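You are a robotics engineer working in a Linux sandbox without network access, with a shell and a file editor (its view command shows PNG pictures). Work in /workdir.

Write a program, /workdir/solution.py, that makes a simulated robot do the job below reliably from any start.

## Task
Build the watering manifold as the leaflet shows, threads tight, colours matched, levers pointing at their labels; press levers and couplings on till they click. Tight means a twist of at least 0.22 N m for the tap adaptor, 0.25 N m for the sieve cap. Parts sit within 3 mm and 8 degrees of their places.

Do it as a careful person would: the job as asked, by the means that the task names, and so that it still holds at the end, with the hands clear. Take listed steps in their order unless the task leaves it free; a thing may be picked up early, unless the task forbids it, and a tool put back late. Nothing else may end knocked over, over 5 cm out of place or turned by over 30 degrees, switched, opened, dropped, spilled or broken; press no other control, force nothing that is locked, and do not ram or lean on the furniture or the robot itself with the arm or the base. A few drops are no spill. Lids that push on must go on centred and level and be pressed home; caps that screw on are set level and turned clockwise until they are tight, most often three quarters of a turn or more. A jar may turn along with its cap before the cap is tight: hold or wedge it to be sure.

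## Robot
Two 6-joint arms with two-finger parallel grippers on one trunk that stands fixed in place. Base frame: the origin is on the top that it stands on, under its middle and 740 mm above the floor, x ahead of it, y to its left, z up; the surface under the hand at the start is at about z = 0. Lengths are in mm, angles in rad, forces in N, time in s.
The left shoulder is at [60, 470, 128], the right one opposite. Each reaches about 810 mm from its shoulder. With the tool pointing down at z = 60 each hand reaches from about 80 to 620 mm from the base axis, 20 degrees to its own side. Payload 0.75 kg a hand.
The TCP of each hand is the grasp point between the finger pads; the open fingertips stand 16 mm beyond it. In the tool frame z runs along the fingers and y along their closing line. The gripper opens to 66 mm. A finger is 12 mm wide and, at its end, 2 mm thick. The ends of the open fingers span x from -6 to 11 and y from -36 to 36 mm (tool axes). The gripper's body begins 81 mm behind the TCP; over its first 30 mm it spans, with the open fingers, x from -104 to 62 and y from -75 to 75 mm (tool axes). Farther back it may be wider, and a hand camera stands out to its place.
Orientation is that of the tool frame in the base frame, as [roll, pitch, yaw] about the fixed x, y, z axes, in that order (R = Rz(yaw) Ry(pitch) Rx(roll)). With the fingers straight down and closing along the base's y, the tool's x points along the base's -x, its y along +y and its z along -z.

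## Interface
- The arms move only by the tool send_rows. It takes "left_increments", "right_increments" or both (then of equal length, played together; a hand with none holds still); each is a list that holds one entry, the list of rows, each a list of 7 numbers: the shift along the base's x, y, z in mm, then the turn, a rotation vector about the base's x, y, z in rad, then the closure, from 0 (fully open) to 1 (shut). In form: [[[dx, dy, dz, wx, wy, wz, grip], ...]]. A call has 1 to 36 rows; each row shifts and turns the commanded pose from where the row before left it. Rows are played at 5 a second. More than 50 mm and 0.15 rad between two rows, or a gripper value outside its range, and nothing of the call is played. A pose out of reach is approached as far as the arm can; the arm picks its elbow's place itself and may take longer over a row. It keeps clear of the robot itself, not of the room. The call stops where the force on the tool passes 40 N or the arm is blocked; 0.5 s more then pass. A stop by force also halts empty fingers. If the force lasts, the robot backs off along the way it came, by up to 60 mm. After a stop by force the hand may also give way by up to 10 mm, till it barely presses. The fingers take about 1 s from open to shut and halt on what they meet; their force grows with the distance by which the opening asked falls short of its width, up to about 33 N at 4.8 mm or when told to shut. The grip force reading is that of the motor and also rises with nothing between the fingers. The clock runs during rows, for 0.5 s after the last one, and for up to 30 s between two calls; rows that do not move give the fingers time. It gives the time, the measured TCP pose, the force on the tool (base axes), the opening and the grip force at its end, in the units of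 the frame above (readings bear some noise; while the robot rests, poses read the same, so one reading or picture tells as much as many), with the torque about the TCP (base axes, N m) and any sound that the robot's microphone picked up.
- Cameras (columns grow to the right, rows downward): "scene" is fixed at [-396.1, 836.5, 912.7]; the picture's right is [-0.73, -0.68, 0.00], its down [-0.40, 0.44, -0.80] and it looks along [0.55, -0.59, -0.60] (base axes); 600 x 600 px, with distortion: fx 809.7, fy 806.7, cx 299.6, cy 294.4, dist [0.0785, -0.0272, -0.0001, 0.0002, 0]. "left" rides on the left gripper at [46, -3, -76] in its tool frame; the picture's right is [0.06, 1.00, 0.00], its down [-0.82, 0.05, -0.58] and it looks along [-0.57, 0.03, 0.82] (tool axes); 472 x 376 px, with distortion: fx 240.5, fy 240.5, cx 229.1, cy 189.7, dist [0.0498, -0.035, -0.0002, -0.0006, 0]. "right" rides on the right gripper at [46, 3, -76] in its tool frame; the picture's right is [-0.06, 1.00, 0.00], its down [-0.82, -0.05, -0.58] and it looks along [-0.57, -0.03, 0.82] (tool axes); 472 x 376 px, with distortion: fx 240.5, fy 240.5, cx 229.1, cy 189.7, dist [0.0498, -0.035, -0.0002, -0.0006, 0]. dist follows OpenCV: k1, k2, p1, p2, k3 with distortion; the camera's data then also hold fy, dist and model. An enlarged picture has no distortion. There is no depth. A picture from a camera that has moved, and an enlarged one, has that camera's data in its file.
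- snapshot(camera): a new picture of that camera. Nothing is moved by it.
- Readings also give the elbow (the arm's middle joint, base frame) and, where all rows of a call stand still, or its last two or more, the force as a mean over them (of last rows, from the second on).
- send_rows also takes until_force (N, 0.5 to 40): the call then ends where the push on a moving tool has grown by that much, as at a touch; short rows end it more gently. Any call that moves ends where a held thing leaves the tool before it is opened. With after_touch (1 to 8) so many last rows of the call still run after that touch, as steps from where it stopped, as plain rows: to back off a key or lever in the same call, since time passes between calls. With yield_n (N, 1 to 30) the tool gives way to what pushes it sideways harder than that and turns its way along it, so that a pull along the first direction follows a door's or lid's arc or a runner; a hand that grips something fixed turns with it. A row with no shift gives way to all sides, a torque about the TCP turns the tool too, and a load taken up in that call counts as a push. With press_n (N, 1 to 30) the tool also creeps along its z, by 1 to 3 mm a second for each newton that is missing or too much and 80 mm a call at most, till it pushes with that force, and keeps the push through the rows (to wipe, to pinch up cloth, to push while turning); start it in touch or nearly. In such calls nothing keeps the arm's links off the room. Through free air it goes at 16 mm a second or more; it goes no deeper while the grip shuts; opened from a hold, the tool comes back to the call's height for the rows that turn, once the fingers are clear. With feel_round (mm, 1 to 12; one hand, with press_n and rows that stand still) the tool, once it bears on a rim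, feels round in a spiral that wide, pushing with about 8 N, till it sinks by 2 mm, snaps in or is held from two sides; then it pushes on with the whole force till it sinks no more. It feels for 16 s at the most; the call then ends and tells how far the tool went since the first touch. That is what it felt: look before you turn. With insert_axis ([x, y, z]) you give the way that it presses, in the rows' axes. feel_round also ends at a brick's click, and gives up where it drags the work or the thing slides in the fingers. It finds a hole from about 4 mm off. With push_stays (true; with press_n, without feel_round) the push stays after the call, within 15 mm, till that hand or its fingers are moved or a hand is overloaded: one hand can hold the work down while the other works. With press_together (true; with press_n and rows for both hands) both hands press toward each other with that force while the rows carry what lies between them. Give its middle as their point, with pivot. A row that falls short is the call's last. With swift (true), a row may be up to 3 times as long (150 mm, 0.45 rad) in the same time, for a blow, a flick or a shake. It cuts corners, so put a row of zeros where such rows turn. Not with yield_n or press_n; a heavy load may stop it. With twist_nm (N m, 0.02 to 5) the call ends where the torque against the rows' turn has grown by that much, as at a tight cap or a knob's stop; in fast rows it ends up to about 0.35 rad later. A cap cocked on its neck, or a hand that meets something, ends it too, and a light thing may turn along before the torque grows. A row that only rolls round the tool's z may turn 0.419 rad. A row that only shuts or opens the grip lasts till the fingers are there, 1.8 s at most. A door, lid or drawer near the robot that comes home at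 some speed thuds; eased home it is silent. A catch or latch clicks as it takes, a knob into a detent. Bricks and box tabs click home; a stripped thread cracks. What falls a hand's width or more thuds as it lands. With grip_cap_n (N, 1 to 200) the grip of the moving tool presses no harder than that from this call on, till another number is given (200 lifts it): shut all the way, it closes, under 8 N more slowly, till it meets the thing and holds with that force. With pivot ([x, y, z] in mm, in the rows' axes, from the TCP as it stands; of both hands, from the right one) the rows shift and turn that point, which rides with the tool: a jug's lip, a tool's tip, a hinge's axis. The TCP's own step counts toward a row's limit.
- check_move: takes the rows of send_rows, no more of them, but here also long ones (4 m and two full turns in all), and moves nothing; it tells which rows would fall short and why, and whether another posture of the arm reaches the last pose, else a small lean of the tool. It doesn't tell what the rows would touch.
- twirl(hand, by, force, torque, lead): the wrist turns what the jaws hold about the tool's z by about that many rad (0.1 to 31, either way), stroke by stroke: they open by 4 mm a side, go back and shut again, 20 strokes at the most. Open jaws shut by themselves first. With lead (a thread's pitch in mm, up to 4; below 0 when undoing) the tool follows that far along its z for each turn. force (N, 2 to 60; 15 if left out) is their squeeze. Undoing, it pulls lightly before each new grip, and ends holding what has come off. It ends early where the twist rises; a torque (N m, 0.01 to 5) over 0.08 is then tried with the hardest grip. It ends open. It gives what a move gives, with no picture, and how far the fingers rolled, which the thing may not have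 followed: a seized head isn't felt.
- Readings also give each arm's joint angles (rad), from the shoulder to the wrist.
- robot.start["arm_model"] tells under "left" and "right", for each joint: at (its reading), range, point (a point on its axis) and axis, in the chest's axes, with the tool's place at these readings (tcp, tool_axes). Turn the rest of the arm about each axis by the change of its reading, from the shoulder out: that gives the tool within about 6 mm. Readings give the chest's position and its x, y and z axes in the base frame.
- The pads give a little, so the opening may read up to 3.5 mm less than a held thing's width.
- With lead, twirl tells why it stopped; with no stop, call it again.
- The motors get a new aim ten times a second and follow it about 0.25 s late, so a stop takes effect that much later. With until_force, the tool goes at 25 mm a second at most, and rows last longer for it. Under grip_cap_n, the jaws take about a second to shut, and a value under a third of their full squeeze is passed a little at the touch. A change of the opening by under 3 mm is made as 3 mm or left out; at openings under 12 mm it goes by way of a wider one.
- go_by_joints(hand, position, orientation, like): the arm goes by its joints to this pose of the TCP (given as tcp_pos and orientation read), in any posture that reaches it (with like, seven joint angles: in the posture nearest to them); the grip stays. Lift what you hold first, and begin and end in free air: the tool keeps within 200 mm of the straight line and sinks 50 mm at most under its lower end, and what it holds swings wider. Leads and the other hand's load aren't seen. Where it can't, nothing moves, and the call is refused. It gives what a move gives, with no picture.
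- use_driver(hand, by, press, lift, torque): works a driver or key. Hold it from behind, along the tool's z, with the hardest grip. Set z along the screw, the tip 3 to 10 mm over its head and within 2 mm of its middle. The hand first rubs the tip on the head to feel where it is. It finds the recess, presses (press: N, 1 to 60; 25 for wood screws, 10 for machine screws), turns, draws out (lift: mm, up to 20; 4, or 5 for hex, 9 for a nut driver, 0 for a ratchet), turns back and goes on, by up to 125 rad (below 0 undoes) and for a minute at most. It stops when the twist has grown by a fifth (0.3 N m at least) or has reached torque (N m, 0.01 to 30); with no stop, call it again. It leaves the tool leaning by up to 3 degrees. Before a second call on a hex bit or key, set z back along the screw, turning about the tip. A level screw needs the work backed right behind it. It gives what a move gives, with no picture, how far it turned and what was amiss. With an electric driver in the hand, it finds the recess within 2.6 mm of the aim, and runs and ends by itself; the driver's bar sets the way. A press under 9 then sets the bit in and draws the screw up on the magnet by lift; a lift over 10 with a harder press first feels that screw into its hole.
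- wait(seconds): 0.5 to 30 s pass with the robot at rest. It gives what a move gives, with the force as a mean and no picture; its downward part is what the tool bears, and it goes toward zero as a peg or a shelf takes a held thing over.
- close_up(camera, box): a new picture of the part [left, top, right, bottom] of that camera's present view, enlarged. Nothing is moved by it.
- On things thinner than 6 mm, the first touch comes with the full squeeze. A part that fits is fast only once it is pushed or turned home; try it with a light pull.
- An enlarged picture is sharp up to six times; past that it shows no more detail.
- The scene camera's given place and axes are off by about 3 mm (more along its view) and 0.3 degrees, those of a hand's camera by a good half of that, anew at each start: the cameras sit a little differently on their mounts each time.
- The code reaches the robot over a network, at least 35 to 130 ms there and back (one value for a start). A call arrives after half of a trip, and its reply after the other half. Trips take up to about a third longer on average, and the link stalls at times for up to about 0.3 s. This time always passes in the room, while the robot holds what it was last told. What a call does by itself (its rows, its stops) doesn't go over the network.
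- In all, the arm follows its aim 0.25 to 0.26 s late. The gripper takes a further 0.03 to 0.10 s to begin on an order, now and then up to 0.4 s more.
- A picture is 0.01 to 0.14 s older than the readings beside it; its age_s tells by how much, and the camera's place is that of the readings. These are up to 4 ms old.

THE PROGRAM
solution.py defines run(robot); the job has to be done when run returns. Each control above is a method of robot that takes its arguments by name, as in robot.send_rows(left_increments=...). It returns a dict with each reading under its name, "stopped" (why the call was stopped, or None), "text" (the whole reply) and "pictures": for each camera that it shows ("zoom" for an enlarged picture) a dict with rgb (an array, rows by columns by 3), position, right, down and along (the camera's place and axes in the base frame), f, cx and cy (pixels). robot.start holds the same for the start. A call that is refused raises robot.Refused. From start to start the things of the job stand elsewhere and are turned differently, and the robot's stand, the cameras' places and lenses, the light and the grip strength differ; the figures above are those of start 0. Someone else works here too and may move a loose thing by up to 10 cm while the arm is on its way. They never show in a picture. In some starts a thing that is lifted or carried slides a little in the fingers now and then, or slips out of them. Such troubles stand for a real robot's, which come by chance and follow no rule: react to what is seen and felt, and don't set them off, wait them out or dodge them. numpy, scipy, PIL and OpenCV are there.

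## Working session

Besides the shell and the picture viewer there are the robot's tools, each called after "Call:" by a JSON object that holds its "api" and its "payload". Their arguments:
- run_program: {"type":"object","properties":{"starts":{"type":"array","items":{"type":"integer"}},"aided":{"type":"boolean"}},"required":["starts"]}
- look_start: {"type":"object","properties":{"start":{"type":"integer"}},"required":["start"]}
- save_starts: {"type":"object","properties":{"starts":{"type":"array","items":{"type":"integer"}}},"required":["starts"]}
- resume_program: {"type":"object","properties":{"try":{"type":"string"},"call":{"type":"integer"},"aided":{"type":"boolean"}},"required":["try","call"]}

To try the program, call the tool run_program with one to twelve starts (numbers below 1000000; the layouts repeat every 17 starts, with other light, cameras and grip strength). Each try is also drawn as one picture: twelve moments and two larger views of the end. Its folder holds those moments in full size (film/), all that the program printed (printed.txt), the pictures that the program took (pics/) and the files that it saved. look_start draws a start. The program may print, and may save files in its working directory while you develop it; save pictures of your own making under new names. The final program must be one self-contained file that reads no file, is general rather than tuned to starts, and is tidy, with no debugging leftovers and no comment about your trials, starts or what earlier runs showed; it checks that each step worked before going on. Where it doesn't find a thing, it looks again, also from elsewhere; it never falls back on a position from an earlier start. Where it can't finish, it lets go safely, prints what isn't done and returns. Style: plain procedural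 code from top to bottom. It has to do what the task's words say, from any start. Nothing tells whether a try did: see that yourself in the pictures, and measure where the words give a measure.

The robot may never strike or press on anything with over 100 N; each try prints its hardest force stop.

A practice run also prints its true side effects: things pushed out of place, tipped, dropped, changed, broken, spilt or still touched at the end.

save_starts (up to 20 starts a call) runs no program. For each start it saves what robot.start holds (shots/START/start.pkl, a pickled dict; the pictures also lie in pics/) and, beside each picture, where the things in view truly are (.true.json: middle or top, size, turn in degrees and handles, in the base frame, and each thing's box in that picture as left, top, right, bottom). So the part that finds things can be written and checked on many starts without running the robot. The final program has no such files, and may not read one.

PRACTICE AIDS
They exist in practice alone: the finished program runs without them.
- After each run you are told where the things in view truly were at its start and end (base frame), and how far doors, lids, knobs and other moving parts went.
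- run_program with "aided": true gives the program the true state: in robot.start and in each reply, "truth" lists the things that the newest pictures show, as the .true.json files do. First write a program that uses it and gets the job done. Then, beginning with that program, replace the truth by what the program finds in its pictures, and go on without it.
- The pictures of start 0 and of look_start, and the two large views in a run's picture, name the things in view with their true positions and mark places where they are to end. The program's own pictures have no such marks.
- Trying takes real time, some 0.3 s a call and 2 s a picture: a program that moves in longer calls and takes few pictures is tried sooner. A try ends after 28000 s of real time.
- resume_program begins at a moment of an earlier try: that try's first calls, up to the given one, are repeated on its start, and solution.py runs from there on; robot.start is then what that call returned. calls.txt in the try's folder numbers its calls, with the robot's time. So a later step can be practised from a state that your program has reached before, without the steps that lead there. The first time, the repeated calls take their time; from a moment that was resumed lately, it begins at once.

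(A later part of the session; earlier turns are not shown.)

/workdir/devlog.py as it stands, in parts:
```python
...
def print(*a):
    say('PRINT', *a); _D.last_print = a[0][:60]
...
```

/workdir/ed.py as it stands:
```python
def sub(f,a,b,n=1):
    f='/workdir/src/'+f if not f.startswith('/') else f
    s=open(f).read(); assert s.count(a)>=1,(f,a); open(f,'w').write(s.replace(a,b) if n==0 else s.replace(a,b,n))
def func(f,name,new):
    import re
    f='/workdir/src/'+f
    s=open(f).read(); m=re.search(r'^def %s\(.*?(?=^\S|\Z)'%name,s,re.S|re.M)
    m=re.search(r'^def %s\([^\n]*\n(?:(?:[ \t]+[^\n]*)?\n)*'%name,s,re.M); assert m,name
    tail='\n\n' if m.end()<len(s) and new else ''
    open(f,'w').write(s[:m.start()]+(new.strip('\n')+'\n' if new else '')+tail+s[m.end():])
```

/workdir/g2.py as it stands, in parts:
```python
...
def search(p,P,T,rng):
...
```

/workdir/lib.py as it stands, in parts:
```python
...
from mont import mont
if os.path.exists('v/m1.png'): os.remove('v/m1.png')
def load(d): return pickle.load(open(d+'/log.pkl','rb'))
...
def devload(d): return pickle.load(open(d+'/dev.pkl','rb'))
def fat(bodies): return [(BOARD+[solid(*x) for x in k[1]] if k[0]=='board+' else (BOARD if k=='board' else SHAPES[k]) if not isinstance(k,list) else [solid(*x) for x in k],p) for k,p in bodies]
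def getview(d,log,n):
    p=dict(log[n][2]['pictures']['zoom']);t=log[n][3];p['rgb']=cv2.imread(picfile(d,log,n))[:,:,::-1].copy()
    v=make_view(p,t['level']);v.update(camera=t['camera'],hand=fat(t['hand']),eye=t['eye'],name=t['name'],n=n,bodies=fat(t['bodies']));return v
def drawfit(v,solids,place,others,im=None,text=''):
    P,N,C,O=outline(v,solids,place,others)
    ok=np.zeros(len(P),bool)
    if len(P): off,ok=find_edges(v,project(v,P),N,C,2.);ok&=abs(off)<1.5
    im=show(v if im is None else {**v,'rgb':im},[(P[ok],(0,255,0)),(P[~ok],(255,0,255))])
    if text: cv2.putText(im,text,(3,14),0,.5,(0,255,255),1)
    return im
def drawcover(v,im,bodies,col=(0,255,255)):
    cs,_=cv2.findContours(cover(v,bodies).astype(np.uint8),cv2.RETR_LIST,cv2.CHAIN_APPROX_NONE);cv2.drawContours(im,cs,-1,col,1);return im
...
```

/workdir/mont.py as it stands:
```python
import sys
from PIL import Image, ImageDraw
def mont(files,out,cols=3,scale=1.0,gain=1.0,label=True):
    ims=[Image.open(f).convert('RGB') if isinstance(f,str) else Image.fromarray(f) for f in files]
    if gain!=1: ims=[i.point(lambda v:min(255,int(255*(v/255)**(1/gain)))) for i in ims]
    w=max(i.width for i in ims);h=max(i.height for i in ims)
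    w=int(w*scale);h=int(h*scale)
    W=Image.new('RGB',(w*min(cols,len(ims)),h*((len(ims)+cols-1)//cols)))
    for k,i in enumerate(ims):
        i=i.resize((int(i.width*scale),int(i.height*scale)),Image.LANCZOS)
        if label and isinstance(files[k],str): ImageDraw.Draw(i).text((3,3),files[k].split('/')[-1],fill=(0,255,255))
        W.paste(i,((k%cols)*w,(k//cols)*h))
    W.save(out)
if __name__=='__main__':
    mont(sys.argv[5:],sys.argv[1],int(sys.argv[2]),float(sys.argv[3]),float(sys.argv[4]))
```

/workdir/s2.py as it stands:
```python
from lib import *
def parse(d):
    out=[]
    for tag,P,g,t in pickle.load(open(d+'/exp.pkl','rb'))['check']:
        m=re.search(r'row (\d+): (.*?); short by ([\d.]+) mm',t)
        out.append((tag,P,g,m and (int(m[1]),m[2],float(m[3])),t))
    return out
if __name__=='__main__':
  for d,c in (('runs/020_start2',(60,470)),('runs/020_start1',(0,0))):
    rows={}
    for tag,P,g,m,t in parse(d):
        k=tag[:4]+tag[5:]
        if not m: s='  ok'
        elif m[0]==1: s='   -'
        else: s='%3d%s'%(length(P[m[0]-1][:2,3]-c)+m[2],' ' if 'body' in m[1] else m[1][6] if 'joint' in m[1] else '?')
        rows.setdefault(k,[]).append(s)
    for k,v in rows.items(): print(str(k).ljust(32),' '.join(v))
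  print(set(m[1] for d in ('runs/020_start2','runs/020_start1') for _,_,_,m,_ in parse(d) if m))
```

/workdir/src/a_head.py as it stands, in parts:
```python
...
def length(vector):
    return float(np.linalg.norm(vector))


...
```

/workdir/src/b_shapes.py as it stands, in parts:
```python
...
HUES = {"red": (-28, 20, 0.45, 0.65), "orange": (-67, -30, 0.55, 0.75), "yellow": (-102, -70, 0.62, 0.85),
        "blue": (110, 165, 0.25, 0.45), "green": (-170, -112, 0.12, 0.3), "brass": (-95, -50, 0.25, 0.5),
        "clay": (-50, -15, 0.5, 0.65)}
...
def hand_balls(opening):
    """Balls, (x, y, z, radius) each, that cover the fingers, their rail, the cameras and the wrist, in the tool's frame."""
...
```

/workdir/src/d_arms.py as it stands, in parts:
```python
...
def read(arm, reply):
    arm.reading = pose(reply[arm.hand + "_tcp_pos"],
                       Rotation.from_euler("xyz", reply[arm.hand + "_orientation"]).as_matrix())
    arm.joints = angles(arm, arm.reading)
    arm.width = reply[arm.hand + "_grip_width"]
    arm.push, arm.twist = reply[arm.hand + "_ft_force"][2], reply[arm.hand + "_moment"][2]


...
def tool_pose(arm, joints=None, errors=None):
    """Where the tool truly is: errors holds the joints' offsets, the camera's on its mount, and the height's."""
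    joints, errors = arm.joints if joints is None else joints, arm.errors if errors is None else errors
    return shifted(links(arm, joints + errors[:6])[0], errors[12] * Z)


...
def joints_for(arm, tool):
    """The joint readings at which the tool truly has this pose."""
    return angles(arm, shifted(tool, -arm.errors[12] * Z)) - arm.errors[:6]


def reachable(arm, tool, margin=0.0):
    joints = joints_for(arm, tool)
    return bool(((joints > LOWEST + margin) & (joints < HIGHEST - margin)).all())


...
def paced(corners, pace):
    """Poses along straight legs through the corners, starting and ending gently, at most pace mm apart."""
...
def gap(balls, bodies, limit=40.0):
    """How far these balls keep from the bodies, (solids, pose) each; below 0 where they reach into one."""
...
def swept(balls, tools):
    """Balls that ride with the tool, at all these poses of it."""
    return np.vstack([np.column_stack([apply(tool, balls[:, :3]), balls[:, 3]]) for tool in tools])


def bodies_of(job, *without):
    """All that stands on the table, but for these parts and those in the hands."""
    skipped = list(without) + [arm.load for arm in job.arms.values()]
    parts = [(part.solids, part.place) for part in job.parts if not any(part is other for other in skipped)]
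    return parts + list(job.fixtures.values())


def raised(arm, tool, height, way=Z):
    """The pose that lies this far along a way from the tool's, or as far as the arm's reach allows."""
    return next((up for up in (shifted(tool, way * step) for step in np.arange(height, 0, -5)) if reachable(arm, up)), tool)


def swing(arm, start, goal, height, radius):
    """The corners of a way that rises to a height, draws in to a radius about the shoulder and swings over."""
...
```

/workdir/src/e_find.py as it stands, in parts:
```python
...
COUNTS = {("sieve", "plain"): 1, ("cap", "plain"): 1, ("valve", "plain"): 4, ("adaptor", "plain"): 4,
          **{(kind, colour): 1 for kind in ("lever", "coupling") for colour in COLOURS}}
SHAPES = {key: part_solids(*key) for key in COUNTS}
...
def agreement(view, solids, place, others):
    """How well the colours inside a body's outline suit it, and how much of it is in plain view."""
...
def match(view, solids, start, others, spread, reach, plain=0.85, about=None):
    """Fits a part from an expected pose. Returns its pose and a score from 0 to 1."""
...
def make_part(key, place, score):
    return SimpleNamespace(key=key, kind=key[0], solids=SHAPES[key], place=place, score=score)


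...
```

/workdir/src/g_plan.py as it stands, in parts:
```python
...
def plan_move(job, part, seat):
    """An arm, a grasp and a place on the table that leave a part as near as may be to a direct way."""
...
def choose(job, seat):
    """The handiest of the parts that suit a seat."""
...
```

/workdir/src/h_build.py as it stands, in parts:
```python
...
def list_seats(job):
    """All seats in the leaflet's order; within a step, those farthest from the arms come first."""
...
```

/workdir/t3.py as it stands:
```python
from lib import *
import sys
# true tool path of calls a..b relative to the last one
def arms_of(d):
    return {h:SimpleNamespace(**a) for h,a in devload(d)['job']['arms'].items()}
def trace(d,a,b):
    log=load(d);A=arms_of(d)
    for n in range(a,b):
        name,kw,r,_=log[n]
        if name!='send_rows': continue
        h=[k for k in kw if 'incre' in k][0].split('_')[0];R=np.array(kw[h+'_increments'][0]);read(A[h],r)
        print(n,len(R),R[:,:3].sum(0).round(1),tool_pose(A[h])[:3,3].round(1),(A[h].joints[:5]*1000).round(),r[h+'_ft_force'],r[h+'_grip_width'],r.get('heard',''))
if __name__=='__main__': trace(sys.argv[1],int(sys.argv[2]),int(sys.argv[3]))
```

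```bash
cd /workdir; awk -F'[][ ]' '$2>=395 && $2<=420 || $2>=640 && $2<=700' runs/021_start24/say.txt | cut -c1-220; echo; awk -F'[][ ]' '$2>=1370' runs/021_start31/say.txt | cut -c1-220 | head -70
```

```text
[403 612s] sink   h -0.4 [ 0.67 97.6  54.22] off [ 0.23 -0.17] 7.9
[407 617s] sight_seat   [0.27 0.72 0.62] 0.9
[408 617s] sight_seated valve of the red outlet [ 0.17 -0.47 -0.22] [ 0. -0. -0.] 0.94
[408 617s] choose ===== adaptor of the blue outlet [189.49 575.35   2.86] {'left': [0.0], 'right': [0.0]}
[413 626s]    !! left hand out of reach, approached as far as the arm can: row 2 (row 2: the arm would meet the robot's body; short by 10.0 mm and 0.0 rad)
[413 626s] PRINT adaptor of the blue outlet: the left arm stopped: out of reach
[416 630s] recover []
[416 630s] choose ===== adaptor of the blue outlet [ 97.96 212.35   2.48] {'left': [0.0], 'right': [0.0]}
[672 979s] grip_anew [  1.04 -95.69  58.88] 35.7
[691 1001s] screw_tight [ -0.57 -97.19  56.71] [0.05, 0.05, 0.05, 0.05, 0.1, 0.38, 0.38, 0.44]
[695 1005s] sight_seat   [ 1.78  1.29 -1.15] 0.72
[696 1005s] sight_seated adaptor of the orange outlet [-0.25 -1.09  0.26] [ 0.   -0.   -0.01] 0.65
[696 1005s] choose ===== adaptor of the yellow outlet [187.2 580.1   2.9] {'left': [0.0]}
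[696 1005s] PRINT adaptor of the yellow outlet: no clear way for the left arm
[699 1010s] recover []
[699 1010s] choose ===== adaptor of the yellow outlet [372.69 -18.96   1.81] {'left': [0.0]}
[699 1010s] PRINT adaptor of the yellow outlet: no clear way for the left arm

[1374 1686s] sink   h 0.3 [-168.93  -10.36   15.55] off [-0.46  1.01] 7.6
[1377 1690s] put_down [185.7  97.6  15.1]
[1377 1690s] plan_move left [175. 100.   0.] tips 0 q [-1.69  0.31  2.24  1.27  0.91 -2.43]
[1381 1694s] PRINT coupling of the blue outlet: the coupling is no longer where it was
[1387 1700s] note_part ('coupling', 'blue') [177.44  74.14  14.22] up [-1. -0.  0.] 0.92
[1387 1700s] recover []
[1387 1700s] choose ===== coupling of the blue outlet [188.27  96.67  14.16] {'left': [0.0, -0.25, 0.25]}
[1387 1700s] plan_move left [175. 100.   0.] tips 0 q [-1.69  0.31  2.24  1.28  0.91 -2.43]
[1391 1706s] PRINT coupling of the blue outlet: the coupling is no longer where it was
[1395 1711s]    !! left hand out of reach, approached as far as the arm can: row 2 (row 2: joint 5 at its end (1 is at the shoulder); short by 8.0 mm and 0.0 rad)
[1395 1711s] PRINT coupling of the blue outlet: the left arm stopped: out of reach
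[1399 1714s]    !! left hand out of reach, approached as far as the arm can: row 1 (row 1: joint 5 at its end (1 is at the shoulder); short by 12.0 mm and 0.0 rad)
[1399 1714s] PRINT coupling of the blue outlet: the left arm stopped: out of reach
[1405 1720s] note_part ('coupling', 'blue') [177.31  74.17  13.74] up [-1. -0.  0.] 0.93
[1405 1720s] recover []
[1405 1720s] choose ===== coupling of the blue outlet [188.11  96.72  13.67] {'left': [0.0, -0.25, 0.25]}
[1405 1720s] plan_move left [175. 100.   0.] tips 0 q [-1.69  0.31  2.24  1.27  0.91 -2.43]
[1409 1726s] PRINT coupling of the blue outlet: the coupling is no longer where it was
[1415 1733s] note_part ('coupling', 'blue') [177.54  73.98  12.98] up [-1.  0.  0.] 0.93
[1415 1733s] recover []
[1415 1733s] choose ===== coupling of the blue outlet [188.3   96.55  12.92] {'left': [0.0, -0.25, 0.25]}
[1415 1733s] plan_move left [175. 100.   0.] tips 0 q [-1.69  0.31  2.24  1.27  0.91 -2.43]
[1426 1746s] pick left [187.38  97.13  15.91] w 28.8 q [-1.35  0.8   1.15  0.15  1.85  0.72]
[1428 1748s] look_in_hand   True [10.78 -0.27 23.59] [-0.8   0.   -0.61] 0.67
[1430 1755s] look_in_hand   True [11.9   0.5  23.01] [-0.8   0.   -0.61] 0.71
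[1435 1761s] sink   h 0.2 [-178.62  -11.21    0.28] off [ 0.34 -2.01] 10.3
[1438 1764s] put_down [175. 100.   0.]
[1448 1777s] pick left [175.83  96.18   0.53] w 28.8 q [-1.15  0.39  1.76 -0.26  1.14 -0.83]
[1450 1778s] look_in_hand   True [-3.53  0.23 23.49] [ 0.24  0.01 -0.97] 0.73
[1452 1781s] look_in_hand   True [-3.4  -0.27 23.27] [ 0.23  0.01 -0.97] 0.72
[1454 1782s] look_in_hand   True [-3.08  0.18 23.8 ] [ 0.23  0.   -0.97] 0.81
[1455 1782s] sight_seat   [-0.39 -0.33 -0.02] 0.7
[1468 1796s] sink   h 0.3 [ -0.51 -32.87  81.25] off [-0.29  0.07] 7.1
[1476 1806s] sink   h 3.8  off [-0.23  0.04] 10.5
[1482 1813s] press_home [-0.4, 0.1, 10.5, 14.1, 15.8, (16.3, 'snap'), 3.6, 0.5]
[1483 1813s] sight_seat   [-0.6  -0.37  0.09] 0.81
[1484 1813s] sight_seated coupling of the blue outlet [ 0.39 -0.   -0.69] [-0.    0.01 -0.  ] 0.96
[1484 1813s] choose ===== coupling of the yellow outlet [ 317.98 -110.02   13.39] {'left': [0.0, -0.25, 0.25]}
[1484 1813s] plan_move left [134.46  30.42  15.1 ] tips 1 q [-1.36  0.69  1.25 -0.05  1.57 -2.27]
[1495 1829s] pick left [ 315.6  -109.4    15.85] w 28.4 q [-1.13  0.87  0.91 -0.14  0.97  1.14]
[1497 1830s] look_in_hand   True [12.12  0.01  5.15] [-0.97 -0.    0.24] 0.83
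[1499 1837s] look_in_hand   True [13.34  0.29  6.26] [-0.97  0.    0.24] 0.74
[1503 1842s] sink   h 0.6 [-221.18  -78.28   15.69] off [-1.24  0.12] 15.7
[1506 1846s] put_down [134.46  30.42  15.1 ]
[1506 1846s] plan_move left [125.  50.   0.] tips 0 q [-1.04  0.32  2.22 -1.56  0.77  2.33]
[1513 1855s] pick left [134.64  30.15  15.56] w 28.8 q [-1.15  0.23  2.21 -1.4   0.44 -0.8 ]
[1515 1856s] look_in_hand   True [11.38  0.73 21.24] [-0.79 -0.   -0.61] 0.93
[1517 1863s] look_in_hand   False [11.38  0.73 21.24] [-0.79 -0.   -0.61] 0.54
[1522 1868s] sink   h 0.8 [-229.59  -59.73    0.85] off [-0.13 -0.78] 6.6
[1525 1872s] put_down [125.  50.   0.]
[1533 1884s] pick left [123.06  50.61   0.79] w 28.8 q [-1.41  0.39  1.74 -0.05  0.99 -1.45]
[1535 1885s] look_in_hand   True [ 0.68  0.04 22.49] [-0.01 -0.01 -1.  ] 0.76
[1537 1888s] look_in_hand   True [ 0.65  0.13 22.03] [-0.01 -0.01 -1.  ] 0.76
[1539 1890s] look_in_hand   True [ 0.94  0.27 22.41] [-0.   -0.01 -1.  ] 0.67
[1540 1890s] sight_seat   [-0.51 -0.41 -0.21] 0.66
[1553 1904s] sink   h 1.3 [-0.25 31.84 82.11] off [ 0.12 -0.31] 10.5
[1561 1913s] sink   h 1.9  off [-0.44 -0.91] 8.7
[1568 1921s] press_home [-0.7, 8.7, 13.2, 15.2, 19.1, (21.0, 'snap'), 7.5, 2.3]
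[1569 1921s] sight_seat   [-0.18 -0.29  0.13] 0.83
[1570 1921s] sight_seated coupling of the yellow outlet [ 0.33  0.17 -0.08] [0. 0. 0.] 0.87
[1570 1921s] choose ===== coupling of the red outlet [227.5  -75.71  14.22] {'left': [0.0, -0.25, 0.25]}
[1570 1921s] plan_move left [150.  50.   0.] tips 0 q [-1.07  0.26  2.33 -1.93  0.6   2.44]
[1570 1921s] PRINT coupling of the red outlet: no clear way for the left arm
[1570 1921s] recover []
[1570 1921s] choose ===== coupling of the red outlet [227.5  -75.71  14.22] {'left': [0.0, -0.25, 0.25]}
[1570 1921s] plan_move left [150.  50.   0.] tips 0 q [-1.07  0.26  2.33 -1.93  0.6   2.44]
[1570 1921s] PRINT coupling of the red outlet: no clear way for the left arm
[1570 1921s] recover []
[1570 1921s] choose ===== coupling of the red outlet [227.5  -75.71  14.22] {'left': [0.0, -0.25, 0.25]}
[1570 1921s] plan_move left [150.  50.   0.] tips 0 q [-1.07  0.26  2.33 -1.93  0.6   2.44]
```

```bash
cd /workdir && cat >> lib.py <<'EOF'
def restore(d,n=None):
    """job as at call n (default: the end)"""
    log=load(d);D=devload(d);n=len(log)-1 if n is None else n
    arms={h:SimpleNamespace(**a,load=None) for h,a in D['job']['arms'].items()}
    r=next(e[2] for e in log[n::-1] if 'left_tcp_pos' in e[2])
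    for a in arms.values(): read(a,r)
    t=next(e[3] for e in log[n::-1] if e[3] and 'bodies' in e[3])
    names=list(D['job']['fixtures']);B=t['bodies'];F=fat(B[-len(names):])
    parts=[make_part(k,p,1.) for k,p in B[:-len(names)]]
    return SimpleNamespace(robot=SimpleNamespace(start=log[0][2]),arms=arms,fixtures=dict(zip(names,F)),parts=parts,needed=dict(COUNTS),lost=None,setbacks=0,dice=np.random.default_rng(1),seat=None)
def explain(job,arm,goal):
    balls, bodies, start = hand_balls(max(arm.width, arm.opening)), bodies_of(job) + [arm.keep_out], tool_pose(arm)
    print('start',start[:3,3],arm.joints,'goal',goal[:3,3],joints_for(arm,goal),'ends gap',gap(swept(balls, [start]), bodies),gap(swept(balls, [goal]), bodies))
    for height, radius in [(h, r) for h in (110, 150, 190, 230) for r in (900, 480, 400, 320)] + [(320, 400)]:
        corners = swing(arm, start, goal, height, radius)
        bad=[(i,joints_for(arm,c).round(2)) for i,c in enumerate(corners) if i>1 and not reachable(arm,c,-.1)]
        print(height,radius,len(corners),round(gap(swept(balls, paced(corners, 18)), bodies, 25),1),bad[:1])
EOF
cat > a1.py <<'EOF'
from lib import *
job=restore('runs/021_start24',696);arm=job.arms['left']
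print([(a.hand,tool_pose(a)[:3,3]) for a in job.arms.values()])
explain(job,arm,arm.parking)
job=restore('runs/021_start31',1570);arm=job.arms['left']
print([(a.hand,tool_pose(a)[:3,3]) for a in job.arms.values()])
seats=list_seats(job);seat=[s for s in seats if s.key==('coupling','red')][0]
part=choose(job,seat);a,g,pl=plan_move(job,part,seat)
tool=part.place@g
explain(job,a,raised(a,tool,70,-tool[:3,2]))
EOF
OMP_NUM_THREADS=1 python3 a1.py
```

```text
[('left', array([308.997, -37.603,  89.037])), ('right', array([ 305.356, -469.685,  282.643]))]
start [308.997 -37.603  89.037] [-1.14   1.062  0.291  0.06   1.882  1.871] goal [310.  469.9 280. ] [-0.019 -0.346  1.755  0.04   1.734 -0.019] ends gap 1.2242238416762248 40.0
110 900 15 1.0 [(2, array([-1.14,  1.08,  0.2 ,  0.06,  1.96,  1.87]))]
110 480 15 -5.0 []
110 400 15 -7.0 []
110 320 15 -7.7 []
150 900 15 1.0 [(2, array([-1.14,  1.01,  0.2 ,  0.06,  2.02,  1.87]))]
150 480 15 -3.4 []
150 400 15 -4.0 []
150 320 15 -4.9 []
190 900 15 1.0 [(2, array([-1.14,  0.96,  0.2 ,  0.06,  2.08,  1.88]))]
190 480 15 -2.5 []
190 400 15 -3.5 []
190 320 15 -4.0 []
230 900 15 1.0 [(2, array([-1.14,  0.9 ,  0.2 ,  0.06,  2.14,  1.88]))]
230 480 15 -1.8 []
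230 400 15 -3.1 []
230 320 15 -3.7 []
320 400 15 -2.1 []
[('left', array([352.115, 140.959, 177.32 ])), ('right', array([ 303.182, -471.375,  284.904]))]
start [352.115 140.959 177.32 ] [-0.835  0.274  1.367 -0.033  1.479 -0.775] goal [172.685 -94.037  65.442] [-1.579  1.102  0.437  0.653  1.749  0.89 ] ends gap 28.71639989732239 26.830579984881417
110 900 12 16.2 [(9, array([-1.58,  1.15,  0.2 ,  0.69,  1.9 ,  1.02]))]
110 480 12 -8.7 []
110 400 12 -29.2 []
110 320 13 -29.8 []
150 900 12 25 [(9, array([-1.58,  1.09,  0.2 ,  0.7 ,  1.94,  1.07]))]
150 480 12 -7.8 []
150 400 12 -28.1 []
150 320 13 -29.7 []
190 900 12 25 [(8, array([-1.49,  1.  ,  0.2 ,  0.64,  1.99,  0.89]))]
190 480 12 -4.8 []
190 400 12 -27.9 []
190 320 13 -28.1 []
230 900 12 25 [(7, array([-1.39,  0.91,  0.2 ,  0.56,  2.06,  0.67]))]
230 480 12 -6.5 []
230 400 12 -28.9 []
230 320 13 -29.7 []
320 400 12 -29.6 []
```

```bash
cd /workdir && cat > a2.py <<'EOF'
from lib import *
import t3
t3.trace('runs/021_start24',409,417)
job=restore('runs/021_start24',413);arm=job.arms['left']
print(arm.joints,arm.errors[:6]);print(arm.reading)
balls=hand_balls(arm.width)
B=swept(balls,[arm.reading]);r=np.hypot(*(B[:,:2]-arm.shoulder[:2]).T)
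for i in np.argsort(r-B[:,3])[:6]: print(balls[i],B[i],r[i])
print(gap(B,[arm.keep_out]))
log=load('runs/021_start24');print(log[413][2]['text'][:900]);print(log[413][1])
print();t3.trace('runs/021_start31',1378,1400)
EOF
OMP_NUM_THREADS=1 python3 a2.py; cat m6.py | head -60
```

```text
409 18 [-126.1  429.5  -43.8] [189.2 577.6  98.2] [ 682. -565. 2534.   35. 1165.] [0.4, -0.7, 1.8] 49.3 
411 4 [ -2.7   1.7 -44.1] [186.6 580.2  54.5] [ 703. -462. 2634.   34.  967.] [1.2, -0.6, 1.2] 49.3 
413 3 [  0.4  -1.1 -22.9] [186.4 580.2  46.7] [ 703. -436. 2648.   36.  933.] [0.6, -0.2, 2.4] 49.3 
414 3 [-0.  0. -0.] [186.2 580.1  46.5] [ 703. -436. 2649.   36.  932.] [0.0, 0.4, 1.4] 49.3 
415 1 [-0. -0. -0.] [186.1 580.   46.4] [ 703. -436. 2649.   36.  931.] [-0.1, -0.5, 1.8] 49.3 
416 4 [-0.5  1.3 48.4] [184.3 579.   89.3] [ 705. -552. 2558.   37. 1137.] [0.2, -0.1, -2.7] 49.3 
[ 0.703 -0.436  2.648  0.036  0.933  0.702] [ 0.019 -0.002 -0.001 -0.04   0.002  0.019]
[[ -1.      0.021  -0.021 184.2  ]
 [  0.021   1.      0.02  582.6  ]
 [  0.021   0.02   -1.     45.8  ]
 [  0.      0.      0.      1.   ]]
[ 10. -60. -88.  18.] [174.756 521.069 132.798  18.   ] 125.64713103231777
[ 10. -40. -88.  18.] [175.176 541.061 133.19   18.   ] 135.3859224790828
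[ 47.   0. -85.  17.] [138.97  581.866 131.752  17.   ] 137.01333977230487
[  8.47 -38.65 -45.    15.4 ] [175.848 543.239  90.202  15.4  ] 137.1114087887525
[  8.47 -38.65 -62.    15.4 ] [176.198 542.899 107.195  15.4  ] 137.22588866329048
[  7.53  -35.54  -30.     11.979] [176.545 546.629  75.25   11.979] 139.53490047844159
2.1898154718389016
time: 625.8
left_tcp_pos: [184.2, 582.6, 45.8]
left_orientation: [3.122, -0.021, 3.121]
left_ft_force: [0.6, -0.2, 2.4]
left_moment: [-0.1, 0.12, 0.04]
left_grip_width: 49.3
left_gripper_force: 0.3
left_joint angles: [-0.703, -0.435, 0.0, 2.648, -0.037, 0.932, -0.703]
left_elbow: [5.0, 423.1, 424.9]
left hand out of reach, approached as far as the arm can: row 2 (row 2: the arm would meet the robot's body; short by 10.0 mm and 0.0 rad)
right_tcp_pos: [300.6, -468.5, 284.7]
right_orientation: [3.122, -0.007, -3.081]
right_ft_force: [0.2, -0.6, -0.1]
right_moment: [-0.05, 0.0, 0.0]
right_grip_width: 66.1
right_gripper_force: 0.0
right_joint angles: [-0.01, -0.368, 0.0, 1.756, 0.019, 1.765, -0.068]
right_elbow: [8.2, -468.9, 428.9]
left joints allow a turn about the tool's z of: [0.0, -1.571]
chest position: [0.0, -0.1, 127.9]
chest axes: [[1.0, 0.0, 0.0], [0.0, 1.0, 0.0], [0.0, 0.0, 1.0]]
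{'left_increments': [[[-0.1701070783660441, -0.47235082030420017, -5.956555864736828, -0.0009097791218549894, 0.0014747082291651841, -0.0014911670752102968, 0.25], [0.34692897743565254, -0.40198312431209615, -11.275454213350201, -0.0005639426329516933, 0.001254983920999439, -0.002951593057835355, 0.25], [0.1804975381834879, -0.21083995712797332, -5.638401889628682, -0.00033377635738894606, 0.0005892347187196579, -0.0014638255329142596, 0.25]]]}

1378 6 [ -5.6 -16.1   9.9] [173.6  33.1  72.1] [-1373.   953.   710.   153.  2157.] [0.0, -0.8, 1.5] 42.4 
1380 3 [  4.3  24.3 -24.2] [178.1  59.1  37.7] [-1359.   874.   989.   152.  1975.] [2.0, -7.4, -1.5] 42.4 
1382 3 [-0.4  0.3 -2.3] [178.3  60.9  35.3] [-1358.   871.  1004.   150.  1964.] [0.9, -1.4, -1.6] 42.4 
1383 1 [ 0.  0. -0.] [178.6  61.3  35.8] [-1357.   870.  1004.   151.  1966.] [0.2, 1.0, -2.3] 42.4 
1384 3 [ -0.9 -21.6  18.2] [177.1  37.6  60.9] [-1366.   951.   758.   154.  2124.] [-1.2, 8.4, -0.8] 42.4 
1385 13 [-24.8 111.2 212.6] [156.8 145.2 270.5] [-1266.   -64.  1497.   -46.  1693.] [1.0, -4.1, 2.1] 42.4 
1388 13 [  27.3 -115.4 -200.7] [178.6  32.   74.9] [-1367.   957.   693.   167.  2163.] [-2.8, 8.3, -0.6] 42.4 
1390 3 [ -1.4  24.6 -23.1] [179.5  58.6  43.6] [-1353.   860.   989.   143.  1976.] [2.0, -8.7, -1.5] 42.4 
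1392 3 [ 0.   0.5 -2.6] [179.4  59.4  41.5] [-1353.   857.  1000.   144.  1965.] [1.9, -8.6, -1.2] 42.4 
1393 1 [0. 0. 0.] [179.4  59.4  41.6] [-1353.   857.  1000.   144.  1965.] [1.2, -8.2, -1.6] 42.4 
1394 3 [ -0.9 -22.4  18.2] [178.5  35.9  65.3] [-1363.   941.   754.   152.  2119.] [-2.1, 7.4, -0.8] 42.4 
1395 12 [-26.6 112.8 207.3] [178.8  36.6  90.7] [-1362.   924.   703.   163.  2188.] [0.7, -1.9, -1.6] 42.4 
1396 3 [0. 0. 0.] [178.4  36.6  91.3] [-1363.   923.   702.   163.  2190.] [1.0, -2.5, -1.9] 42.4 
1397 1 [0. 0. 0.] [178.4  36.6  91.6] [-1363.   923.   702.   163.  2191.] [-0.4, -3.8, -2.1] 42.4 
1398 2 [-0.   0.1  0.1] [178.4  36.6  92.1] [-1362.   921.   703.   162.  2190.] [0.4, -3.3, -1.8] 42.4 
1399 11 [-26.3 108.3 183.6] [179.1  36.5 101.3] [-1363.   903.   702.   168.  2193.] [2.7, -7.5, -1.6] 42.4 

def main(robot):
    arms = {hand: make_arm(robot, hand) for hand in HANDS}
    feet = {hand: (ARM_FOOT, pose(arm.shoulder * [1, 1, 0])) for hand, arm in arms.items()}
    job = SimpleNamespace(robot=robot, arms=arms, fixtures={"post": (POST, pose()), **feet}, parts=[], needed=dict(COUNTS),
                          sightings=[], levels={}, seat=None, lost=None, clicked=False, dice=np.random.default_rng(1))
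    L, R = arms['left'], arms['right']; out = {}
    first = abs(robot.start['left_tcp_pos'][1] - 102) < 1
    if first:
        for hand in HANDS: find_board(job, take_turn(job, hand))
        park(job, R)
        travel(job, L, pose((300, 150, 300), turn(X * -0.96) @ turn(Z * -1.57) @ DOWN))
        shots = []
        for yaw, op in ((0, 66), (0.785, 66), (1.57, 66), (2.355, 66), (3.0, 66), (1.57, 32), (0, 32), (-1.0, 32)):
            R.opening = op
            travel(job, R, pose((320, -170, 200), turn(Z * yaw) @ DOWN))
            v = zoom(job, 'left', apply(tool_pose(R), (0, 0, -100)), 135)
            shots.append((v['n'], tool_pose(R), R.width, R.joints))
        out['shots'] = shots
        park(job, R)
        travel(job, L, pose((300, 300, 250), turn(Z * 3.0) @ DOWN) if False else pose((330, 150, 200), turn(Z * -2.6) @ turn(Y * -0.7) @ DOWN))
        picture(job, 'left'); picture(job, 'scene')
    else:
        arm = L; res = []
        def rows_to(a, b, g):
            return np.append(b[:3, 3] - a[:3, 3], turn_of(b[:3, :3] @ a[:3, :3].T)).tolist() + [g]
        def probe(tag, P, g):
            try: r = robot.r.check_move(left_increments=[[rows_to(a, b, g) for a, b in zip([arm.aim] + P, P)]]); res.append((tag, P, g, r['text']))
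            except robot.Refused as e: res.append((tag, P, g, 'REF ' + str(e)))
        robot.go_by_joints(hand='left', position=[250, 250, 200], orientation=[np.pi, 0, np.pi]); arm.aim = pose((250, 250, 200), DOWN)
        post = abs(robot.start['left_tcp_pos'][1] - 47.6) < 1
        if post:
            for z in (25, 80, 150, 270):
                for az in (0.0, 0.8, 1.5):
                    for lean in (0, 0.3, 0.66):
                        for yaw in np.arange(-7, 2) * 0.5:
                            A = turn(Z * az) @ turn(Y * lean) @ turn(Z * (yaw - az)) @ DOWN
                            probe(('post', z, az, lean, yaw), [pose(turn(Z * az) @ (r * X) + z * Z, A) for r in np.arange(255, 45, -6)], 0.4)
        else:
            for op in (66, 32):
                robot.send_rows(left_increments=[[[0, 0, 0, 0, 0, 0, 1 - op / 66]]])
                for z in (18, 30, 55, 90):
                    for az in (-1.75, -0.7):
                        for lean in (0, 0.25, 0.5):
                            for yaw in np.arange(-5, 6) * 0.5:
                                A = turn(Z * az) @ turn(Y * lean) @ turn(Z * yaw) @ DOWN
                                probe(('foot', z, az, lean, yaw, op), [pose(arm.shoulder * [1, 1, 0] + turn(Z * az) @ (r * X) + z * Z, A) for r in np.arange(235, 95, -4)], 1 - op / 66)
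        out['check'] = res
    _pk.dump(out, open('exp.pkl', 'wb'))
```

```bash
cd /workdir && cat s3.py s5.py; cat > a3.py <<'EOF'
from lib import *
for s in (0,1,2):
    o=pickle.load(open(f'runs/020_start{s}/exp.pkl','rb'))
    if 'check' in o and o['check'][0][0][0]=='foot':
        res=o['check'];print(res[0][3][:600])
        T={}
        for tag,P,g,t in res:
            m=re.search(r'row (\d+)[^\n]*robot',t);r=235-4*(int(m.group(1))-1) if m else 0
            T.setdefault((tag[5],tag[1],tag[2],tag[3]),[]).append(r)
        for k,v in T.items():
            if k[3]==0: print(k,v)
EOF
OMP_NUM_THREADS=1 python3 a3.py
```

```text
from s2 import *
def hand_balls(opening):
    balls = []
    for back in (1, 5, 10, 16, 24, 34, 46, 61, 78):
        radius, spread = min(1 + 0.215 * back, 14), min(back, 61)
        balls += [(x, side * (opening / 2 + radius), 16 - back, 1.1 * radius) for side in (-1, 1)
                  for x in np.linspace(-6 - 0.41 * spread + radius, 6 + 0.27 * spread - radius, 3)]
    balls += [(x, y, -88, 18) for x in (-14, 10) for y in np.linspace(-60, 60, 7)] + [(47, 0, -85, 16)]
    balls += [(x, y, z, 16) for x, z in ((-99, -110), (-80, -120), (-58, -126)) for y in (-12, 12)]
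    return np.array(balls + [(-10, 0, z, 36) for z in (-120, -150, -180, -200)])
def gap2(P,R,solids):
    return min(((P@s['planes'][:,:3].T+s['planes'][:,3]).max(1)-R).min() for s in solids)
def limits(d,c):
    out=[]
    for tag,P,g,m,t in parse(d):
        if m and m[0]>1 and 'body' in m[1]:
            T=P[m[0]-1].copy();T[:2,3]-=c;T[:2,3]+=unit(T[:2,3])*m[2];B=hand_balls(tag[5] if len(tag)>5 else 66)
            out.append((tag,apply(T,B[:,:3]),B[:,3],T))
    return out
if __name__=='__main__':
  for d,c,S in (('runs/020_start2',(60,470),[turned('',[(0,119),(88,119)])]),('runs/020_start1',(0,0),POST)):
    rows={}
    for tag,P,R,T in limits(d,c): rows.setdefault(tag[:4]+tag[5:],[]).append('%4.1f:%3.0f'%(tag[4],gap2(P,R,S)))
    for k,v in rows.items(): print(str(k).ljust(32),' '.join(v))
from lib import *
from t3 import arms_of
import sys
out=[]
for d in sys.argv[1:]:
    log=load(d);D=devload(d);A=arms_of(d);F={}
    for f in D['fits']: F.setdefault(f['n'],[]).append(f)
    looks=[];seatn=None
    for l in open(d+'/say.txt'):
        n=int(l[1:].split()[0]);w=l.split()[2]
        if w=='choose': name=l.split('=====')[1].split('[')[0].strip()
        if w=='pick': looks=[];seatn=None;hand=l.split()[3]
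        if w=='look_in_hand' and looks is not None: looks.append(n)
        if w=='sight_seat': seatn=n
        if w=='sink' and seatn and looks and '[' in l.split('off')[0].split(' h ')[1]:
            key=F[looks[0]][0]['key'];S=SHAPES[key];st=[s for s in STEPS if s[0]==key[0]][0]
            read(A[hand],log[n][2]);T=tool_pose(A[hand]);B=F[seatn][-1]['place']
            views=[getview(d,log,k) for k in looks];tools=[v['hand'][0][1] for v in views]
            prior=inverse(tools[0])@F[looks[0]][0]['start'];old=inverse(tools[-1])@F[looks[-1]][-1]['place']
            h=prior;tr=[]
            for i,(v,t) in enumerate(zip(views,tools)):
                ab=pose(apply(t,(0,0,8)),t[:3,:3])
                R=[match(v,S,t@h,v['hand'],sp,re_,0.3,ab) for sp,re_ in (([.1,.1,.1,.001,.001,.001],5),([1.5,1.5,1.5,.01,.015,.01],12),([5,1.5,5,.02,.2,.02],50))[i==0:]]
                b=max(r[1] for r in R);k=[r[1]>b-.12 for r in R].index(True);tr.append((k+(i==0),*[round(r[1],2) for r in R]))
                if R[k][1]>.5: h=inverse(t)@R[k][0]
            loc=[(inverse(B)@T@x)[:3,3] for x in (prior,old,h)]
            if loc[1][2]>st[2]+3: continue
            spot=np.array((0,SOCKET_Y) if key[0] in('sieve','cap') else (STEM_X*(key[0]=='lever'),OUTLET_Y[name.split()[3]]))
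            e=[x[:2]-spot for x in loc];out.append((key[0],e,[x[2]-st[3] for x in loc]))
            if max(map(length,e[1:]))>1.6 or any(t[0] for t in tr[1:]) or min(max(t[1:]) for t in tr)<.6: print(d[5:],n,name,np.round(e,1).tolist(),[tuple(map(float,t)) for t in tr])
            looks=None
for k in [s[0] for s in STEPS]:
    E=np.array([e for kk,e,_ in out if kk==k]);H=np.array([z for kk,_,z in out if kk==k]);print(k,len(E),'rms prior/old/new',np.sqrt((E**2).sum(2).mean(0)),'z',H.mean(0),H.std(0))
left hand would fall short: row 1, 2, 3, 4, 5, 6, 7, 8, 9, 10, 11, 12, 13, 14, 15, 16, 17, 18, 19, 20, 21, 22, 23, 24, 25, 26, 27, 28, 29, 30, 31, 32, 33, 34, 35 (row 1: joint 6 at its end (1 is at the shoulder); short by 69.0 mm and 0.471 rad; no clear posture reaches the last pose from here)
(66, 18, -1.75, 0) [0, 0, 0, 171, 155, 151, 155, 171, 171, 175, 163]
(66, 18, -0.7, 0) [0, 179, 175, 175, 151, 131, 159, 179, 175, 179, 159]
(66, 30, -1.75, 0) [0, 0, 0, 171, 155, 131, 143, 171, 171, 175, 163]
(66, 30, -0.7, 0) [0, 179, 175, 175, 151, 131, 159, 179, 171, 179, 159]
(66, 55, -1.75, 0) [0, 0, 0, 167, 143, 119, 131, 159, 163, 167, 155]
(66, 55, -0.7, 0) [0, 171, 167, 163, 139, 123, 147, 167, 167, 167, 151]
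(66, 90, -1.75, 0) [0, 0, 0, 147, 135, 115, 127, 143, 147, 147, 135]
(66, 90, -0.7, 0) [0, 151, 151, 151, 131, 119, 135, 151, 151, 147, 131]
(32, 18, -1.75, 0) [0, 0, 0, 159, 151, 151, 155, 159, 151, 155, 155]
(32, 18, -0.7, 0) [0, 163, 159, 163, 151, 139, 155, 163, 155, 163, 155]
(32, 30, -1.75, 0) [0, 0, 0, 159, 151, 135, 143, 159, 151, 155, 155]
(32, 30, -0.7, 0) [0, 163, 155, 163, 151, 139, 155, 163, 155, 163, 155]
(32, 55, -1.75, 0) [0, 0, 0, 151, 143, 127, 131, 147, 147, 151, 147]
(32, 55, -0.7, 0) [0, 155, 151, 151, 139, 127, 143, 155, 147, 155, 147]
(32, 90, -1.75, 0) [0, 0, 0, 135, 127, 119, 123, 131, 131, 131, 127]
(32, 90, -0.7, 0) [0, 135, 135, 135, 131, 123, 131, 135, 135, 135, 127]
```

```bash
cd /workdir && cat > a4.py <<'EOF'
from lib import *
import sys
def fits2(items,out='v/m1.png',cols=4,scale=.8,gain=1.3):
    ims=[];cache={}
    for d,n in items:
        if d not in cache: cache={d:(load(d),devload(d))}
        log,D=cache[d]
        v=getview(d,log,n);F=[f for f in D['fits'] if f['n']==n];im=v['rgb'].astype(np.uint8)
        last={}
        for f in F: last[str(f['key'])[:30]]=f
        for f in last.values(): im=drawfit(v,fat([(f['key'],0)])[0][0],f['place'],fat(f['others']),im)
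        cv2.putText(im,f"{d.split('start')[1]}:{n} "+' '.join('%.2f'%f['share'] for f in last.values()),(3,14),0,.5,(0,255,255),1)
        im=drawcover(v,im,v['hand'])
        ims.append(cv2.resize(im,(376,376)) if im.shape[0]==600 else im)
    mont(ims,out,cols,scale,gain)
if __name__=='__main__':
    fits2([(f'runs/{sys.argv[1]}_start'+a.split(':')[0],int(a.split(':')[1])) for a in sys.argv[2:]])
EOF
OMP_NUM_THREADS=1 python3 a4.py 021 31:1379 31:1381 31:1389 31:1391 17:1461 17:1469 19:1021 19:1026 21:184 30:1267 32:1439 33:146
```

```text
(no output)
```

View /workdir/v/m1.png

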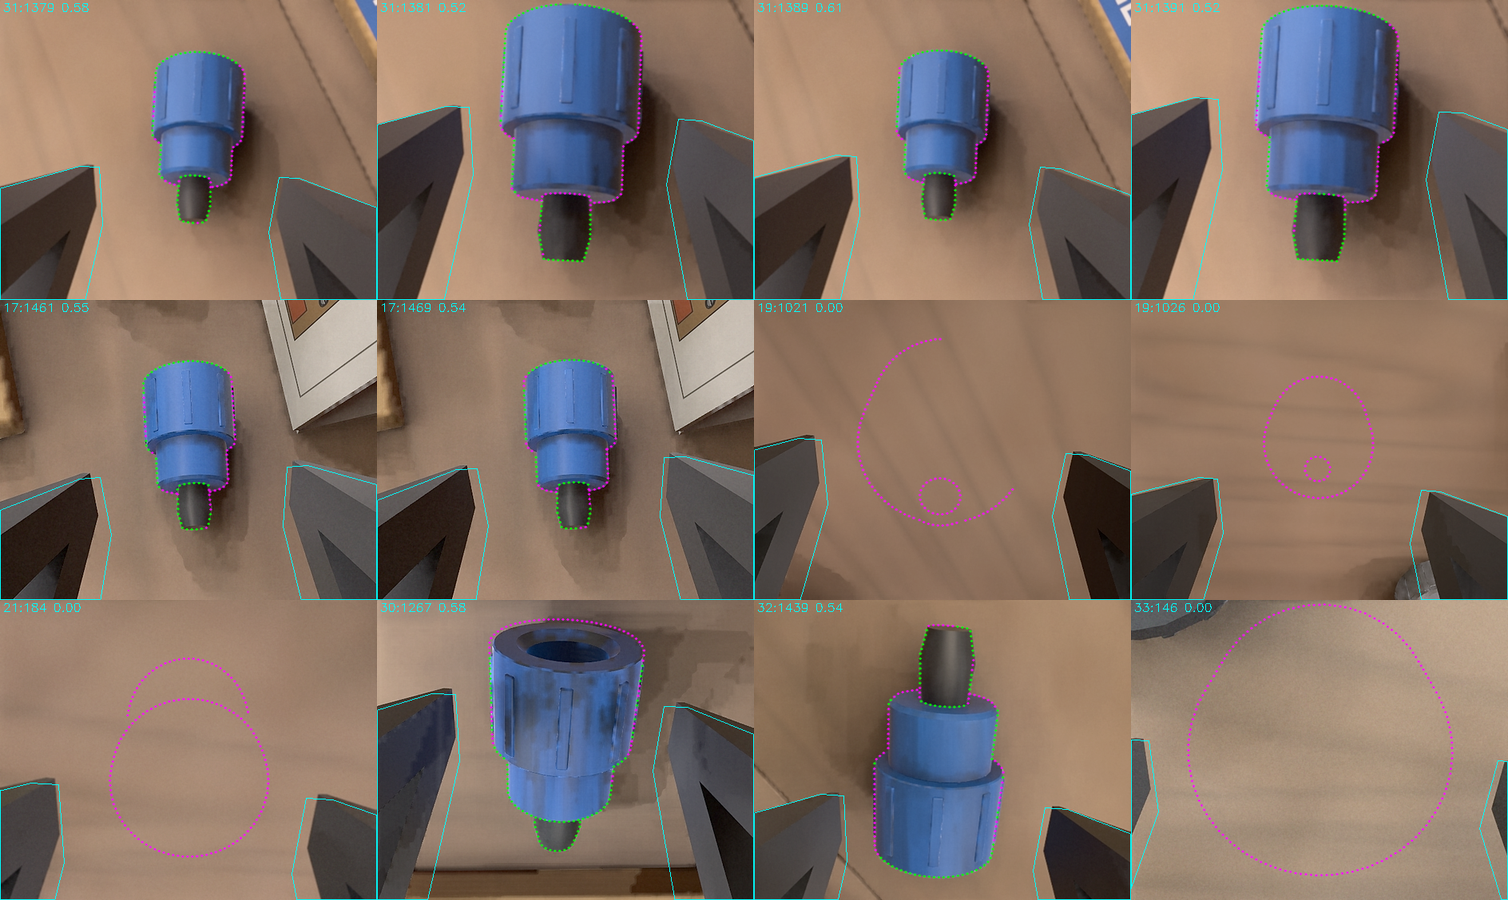

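```bash
cd /workdir && cat > a5.py <<'EOF'
from lib import *
import lib,sys
rng=np.random.default_rng(0)
def cases(runs,want,per=12):
    out=[]
    for d in runs:
        log=load(d);D=devload(d);last={}
        for f in D['fits']:
            if not isinstance(f['key'],(list,str)) and want(f): last[f['n']]=f
        L=[f for f in last.values() if f['share']>.4]
        for i in rng.permutation(len(L))[:per]:
            f=L[i];v=getview(d,log,f['n']);v.pop('bodies');out.append((d,f,v))
    return out
if __name__=='__main__':
  runs=[f'runs/021_start{s}' for s in (17,19,20,21,25,30,31,32,33)]
  for col,variants in (('blue',[(110,165,.25,.45),(110,165,.1,.3),(90,170,.1,.3),(80,175,.03,.25),(80,175,0,.15)]),):
    C=cases(runs,lambda f:f['key'][1]==col and f['n']>200,10)
    for hv in variants:
        HUES[col]=hv;R=[]
        for d,f,v in C:
            v['maps']={}
            S=SHAPES[f['key']];p,sc=match(v,S,f['start'],fat(f['others']),f['spread'],max(f['reach'],10),.5,f['about'])
            R.append((sc,length(p[:3,3]-f['place'][:3,3]),f['key'][0]=='lever'))
        R=np.array(R)
        for k in (0,1): r=R[R[:,2]==k];print(col,hv,'lever' if k else 'coupl',len(r),np.percentile(r[:,0],[0,5,25,50]).round(2),'moved',np.percentile(r[:,1],[50,90,100]).round(2))
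EOF
OMP_NUM_THREADS=1 python3 a5.py
```

```text
blue (110, 165, 0.25, 0.45) coupl 50 [0.32 0.52 0.66 0.75] moved [0.   0.13 1.33]
blue (110, 165, 0.25, 0.45) lever 40 [0.64 0.66 0.81 0.89] moved [0.   0.01 0.11]
blue (110, 165, 0.1, 0.3) coupl 50 [0.45 0.55 0.67 0.76] moved [0.02 0.29 1.46]
blue (110, 165, 0.1, 0.3) lever 40 [0.64 0.69 0.86 0.93] moved [0.02 0.22 0.99]
blue (90, 170, 0.1, 0.3) coupl 50 [0.53 0.65 0.76 0.83] moved [0.07 0.44 3.01]
blue (90, 170, 0.1, 0.3) lever 40 [0.7  0.73 0.89 0.96] moved [0.07 0.44 2.17]
blue (80, 175, 0.03, 0.25) coupl 50 [0.51 0.69 0.78 0.83] moved [0.09 0.55 3.01]
blue (80, 175, 0.03, 0.25) lever 40 [0.7  0.75 0.9  0.96] moved [0.09 0.45 2.45]
blue (80, 175, 0, 0.15) coupl 50 [0.51 0.58 0.75 0.84] moved [0.1  0.6  3.01]
blue (80, 175, 0, 0.15) lever 40 [0.68 0.79 0.9  0.96] moved [0.09 0.46 2.47]
```

```bash
cd /workdir && python3 - <<'EOF'
from ed import *
sub('src/b_shapes.py','"blue": (110, 165, 0.25, 0.45)','"blue": (85, 170, 0.05, 0.27)')
EOF
cat > a6.py <<'EOF'
from lib import *
import lib,sys
runs=[f'runs/021_start{s}' for s in (17,19,20,21,24,25,30,31,32,33)]
R=[]
for d in runs[int(sys.argv[1])::2]:
    log=load(d);D=devload(d);first={}
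    for f in D['fits']:
        if not isinstance(f['key'],(list,str)): first.setdefault(f['n'],f)
    for n,f in first.items():
        sp=list(f['spread'])
        typ='at' if sp[2]==2 else 'hand' if sp[2]==1.5 else 'seat' if sp[:3]==[.7,.7,8] else None
        if not typ: continue
        v=getview(d,log,n);S=SHAPES[f['key']];O=fat(f['others'])
        p,sc=match(v,S,f['start'],O,f['spread'],f['reach'],{'at':.5,'hand':.3,'seat':.15}[typ],f['about'])
        R.append((d,n,typ,f['key'],sc,agreement(v,S,p,O)[0],p))
pickle.dump(R,open(f'v/a6_{sys.argv[1]}.pkl','wb'))
EOF
cat > a7.py <<'EOF'
from lib import *
R=sum((pickle.load(open(f'v/a6_{i}.pkl','rb')) for i in (0,1)),[])
for key in COUNTS:
    print(str(key).ljust(24),*[(t,len(x),np.percentile(x,[0,2,10,50]).round(2).tolist()) for t in ('at','hand','seat') for x in [[r[4] for r in R if r[3]==key and r[2]==t and r[4]>.02]]])
W=sorted([r for r in R if .02<r[4]],key=lambda r:r[4])[:20];ims=[]
for d,n,typ,key,sc,ag,p in W:
    log=load(d);v=getview(d,log,n);f=next(f for f in devload(d)['fits'] if f['n']==n)
    ims.append(drawcover(v,drawfit(v,SHAPES[key],p,fat(f['others']),text=f"{d[14:]}:{n} {typ} {sc:.2f} ag {ag:.2f}"),v['hand']))
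mont(ims,'v/m1.png',5,.66,1.3)
EOF
export OMP_NUM_THREADS=1; time (python3 a6.py 0 & python3 a6.py 1; wait); python3 a7.py
```

```text
('sieve', 'plain')       ('at', 21, [0.68, 0.68, 0.75, 0.86]) ('hand', 30, [0.66, 0.67, 0.69, 0.8]) ('seat', 11, [0.49, 0.51, 0.57, 0.73])
('cap', 'plain')         ('at', 23, [0.72, 0.73, 0.78, 0.84]) ('hand', 32, [0.69, 0.7, 0.76, 0.81]) ('seat', 10, [0.61, 0.62, 0.63, 0.67])
('valve', 'plain')       ('at', 102, [0.69, 0.84, 0.87, 0.95]) ('hand', 148, [0.32, 0.53, 0.73, 0.85]) ('seat', 44, [0.06, 0.06, 0.88, 0.99])
('adaptor', 'plain')     ('at', 117, [0.6, 0.74, 0.79, 0.88]) ('hand', 153, [0.57, 0.67, 0.79, 0.9]) ('seat', 38, [0.46, 0.5, 0.58, 0.78])
('lever', 'red')         ('at', 28, [0.82, 0.86, 0.93, 0.96]) ('hand', 48, [0.53, 0.58, 0.64, 0.84]) ('seat', 9, [0.66, 0.67, 0.7, 0.77])
('lever', 'yellow')      ('at', 22, [0.8, 0.83, 0.91, 0.96]) ('hand', 42, [0.47, 0.48, 0.53, 0.89]) ('seat', 9, [0.75, 0.76, 0.78, 0.95])
('lever', 'blue')        ('at', 24, [0.65, 0.73, 0.84, 0.94]) ('hand', 52, [0.52, 0.53, 0.68, 0.85]) ('seat', 9, [0.8, 0.8, 0.8, 0.91])
('lever', 'orange')      ('at', 18, [0.77, 0.79, 0.91, 0.98]) ('hand', 31, [0.71, 0.76, 0.88, 0.97]) ('seat', 9, [0.91, 0.91, 0.93, 0.97])
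('coupling', 'red')      ('at', 42, [0.65, 0.7, 0.76, 0.87]) ('hand', 50, [0.04, 0.61, 0.69, 0.84]) ('seat', 8, [0.81, 0.82, 0.84, 0.87])
('coupling', 'yellow')   ('at', 50, [0.64, 0.65, 0.69, 0.81]) ('hand', 58, [0.3, 0.31, 0.63, 0.74]) ('seat', 9, [0.79, 0.79, 0.79, 0.82])
('coupling', 'blue')     ('at', 54, [0.51, 0.52, 0.54, 0.68]) ('hand', 55, [0.19, 0.19, 0.57, 0.78]) ('seat', 9, [0.89, 0.89, 0.89, 0.93])
('coupling', 'orange')   ('at', 44, [0.68, 0.7, 0.75, 0.85]) ('hand', 55, [0.48, 0.53, 0.66, 0.76]) ('seat', 9, [0.84, 0.84, 0.86, 0.88])Traceback (most recent call last):
  File "<stdin>", line 2, in <module>
  File "/workdir/ed.py", line 3, in sub
    s=open(f).read(); assert s.count(a)>=1,(f,a); open(f,'w').write(s.replace(a,b) if n==0 else s.replace(a,b,n))
      ~~~~^^^
FileNotFoundError: [Errno 2] No such file or directory: '/workdir/src/src/b_shapes.py'

real	0m59.973s
user	1m47.645s
sys	0m1.662s
```

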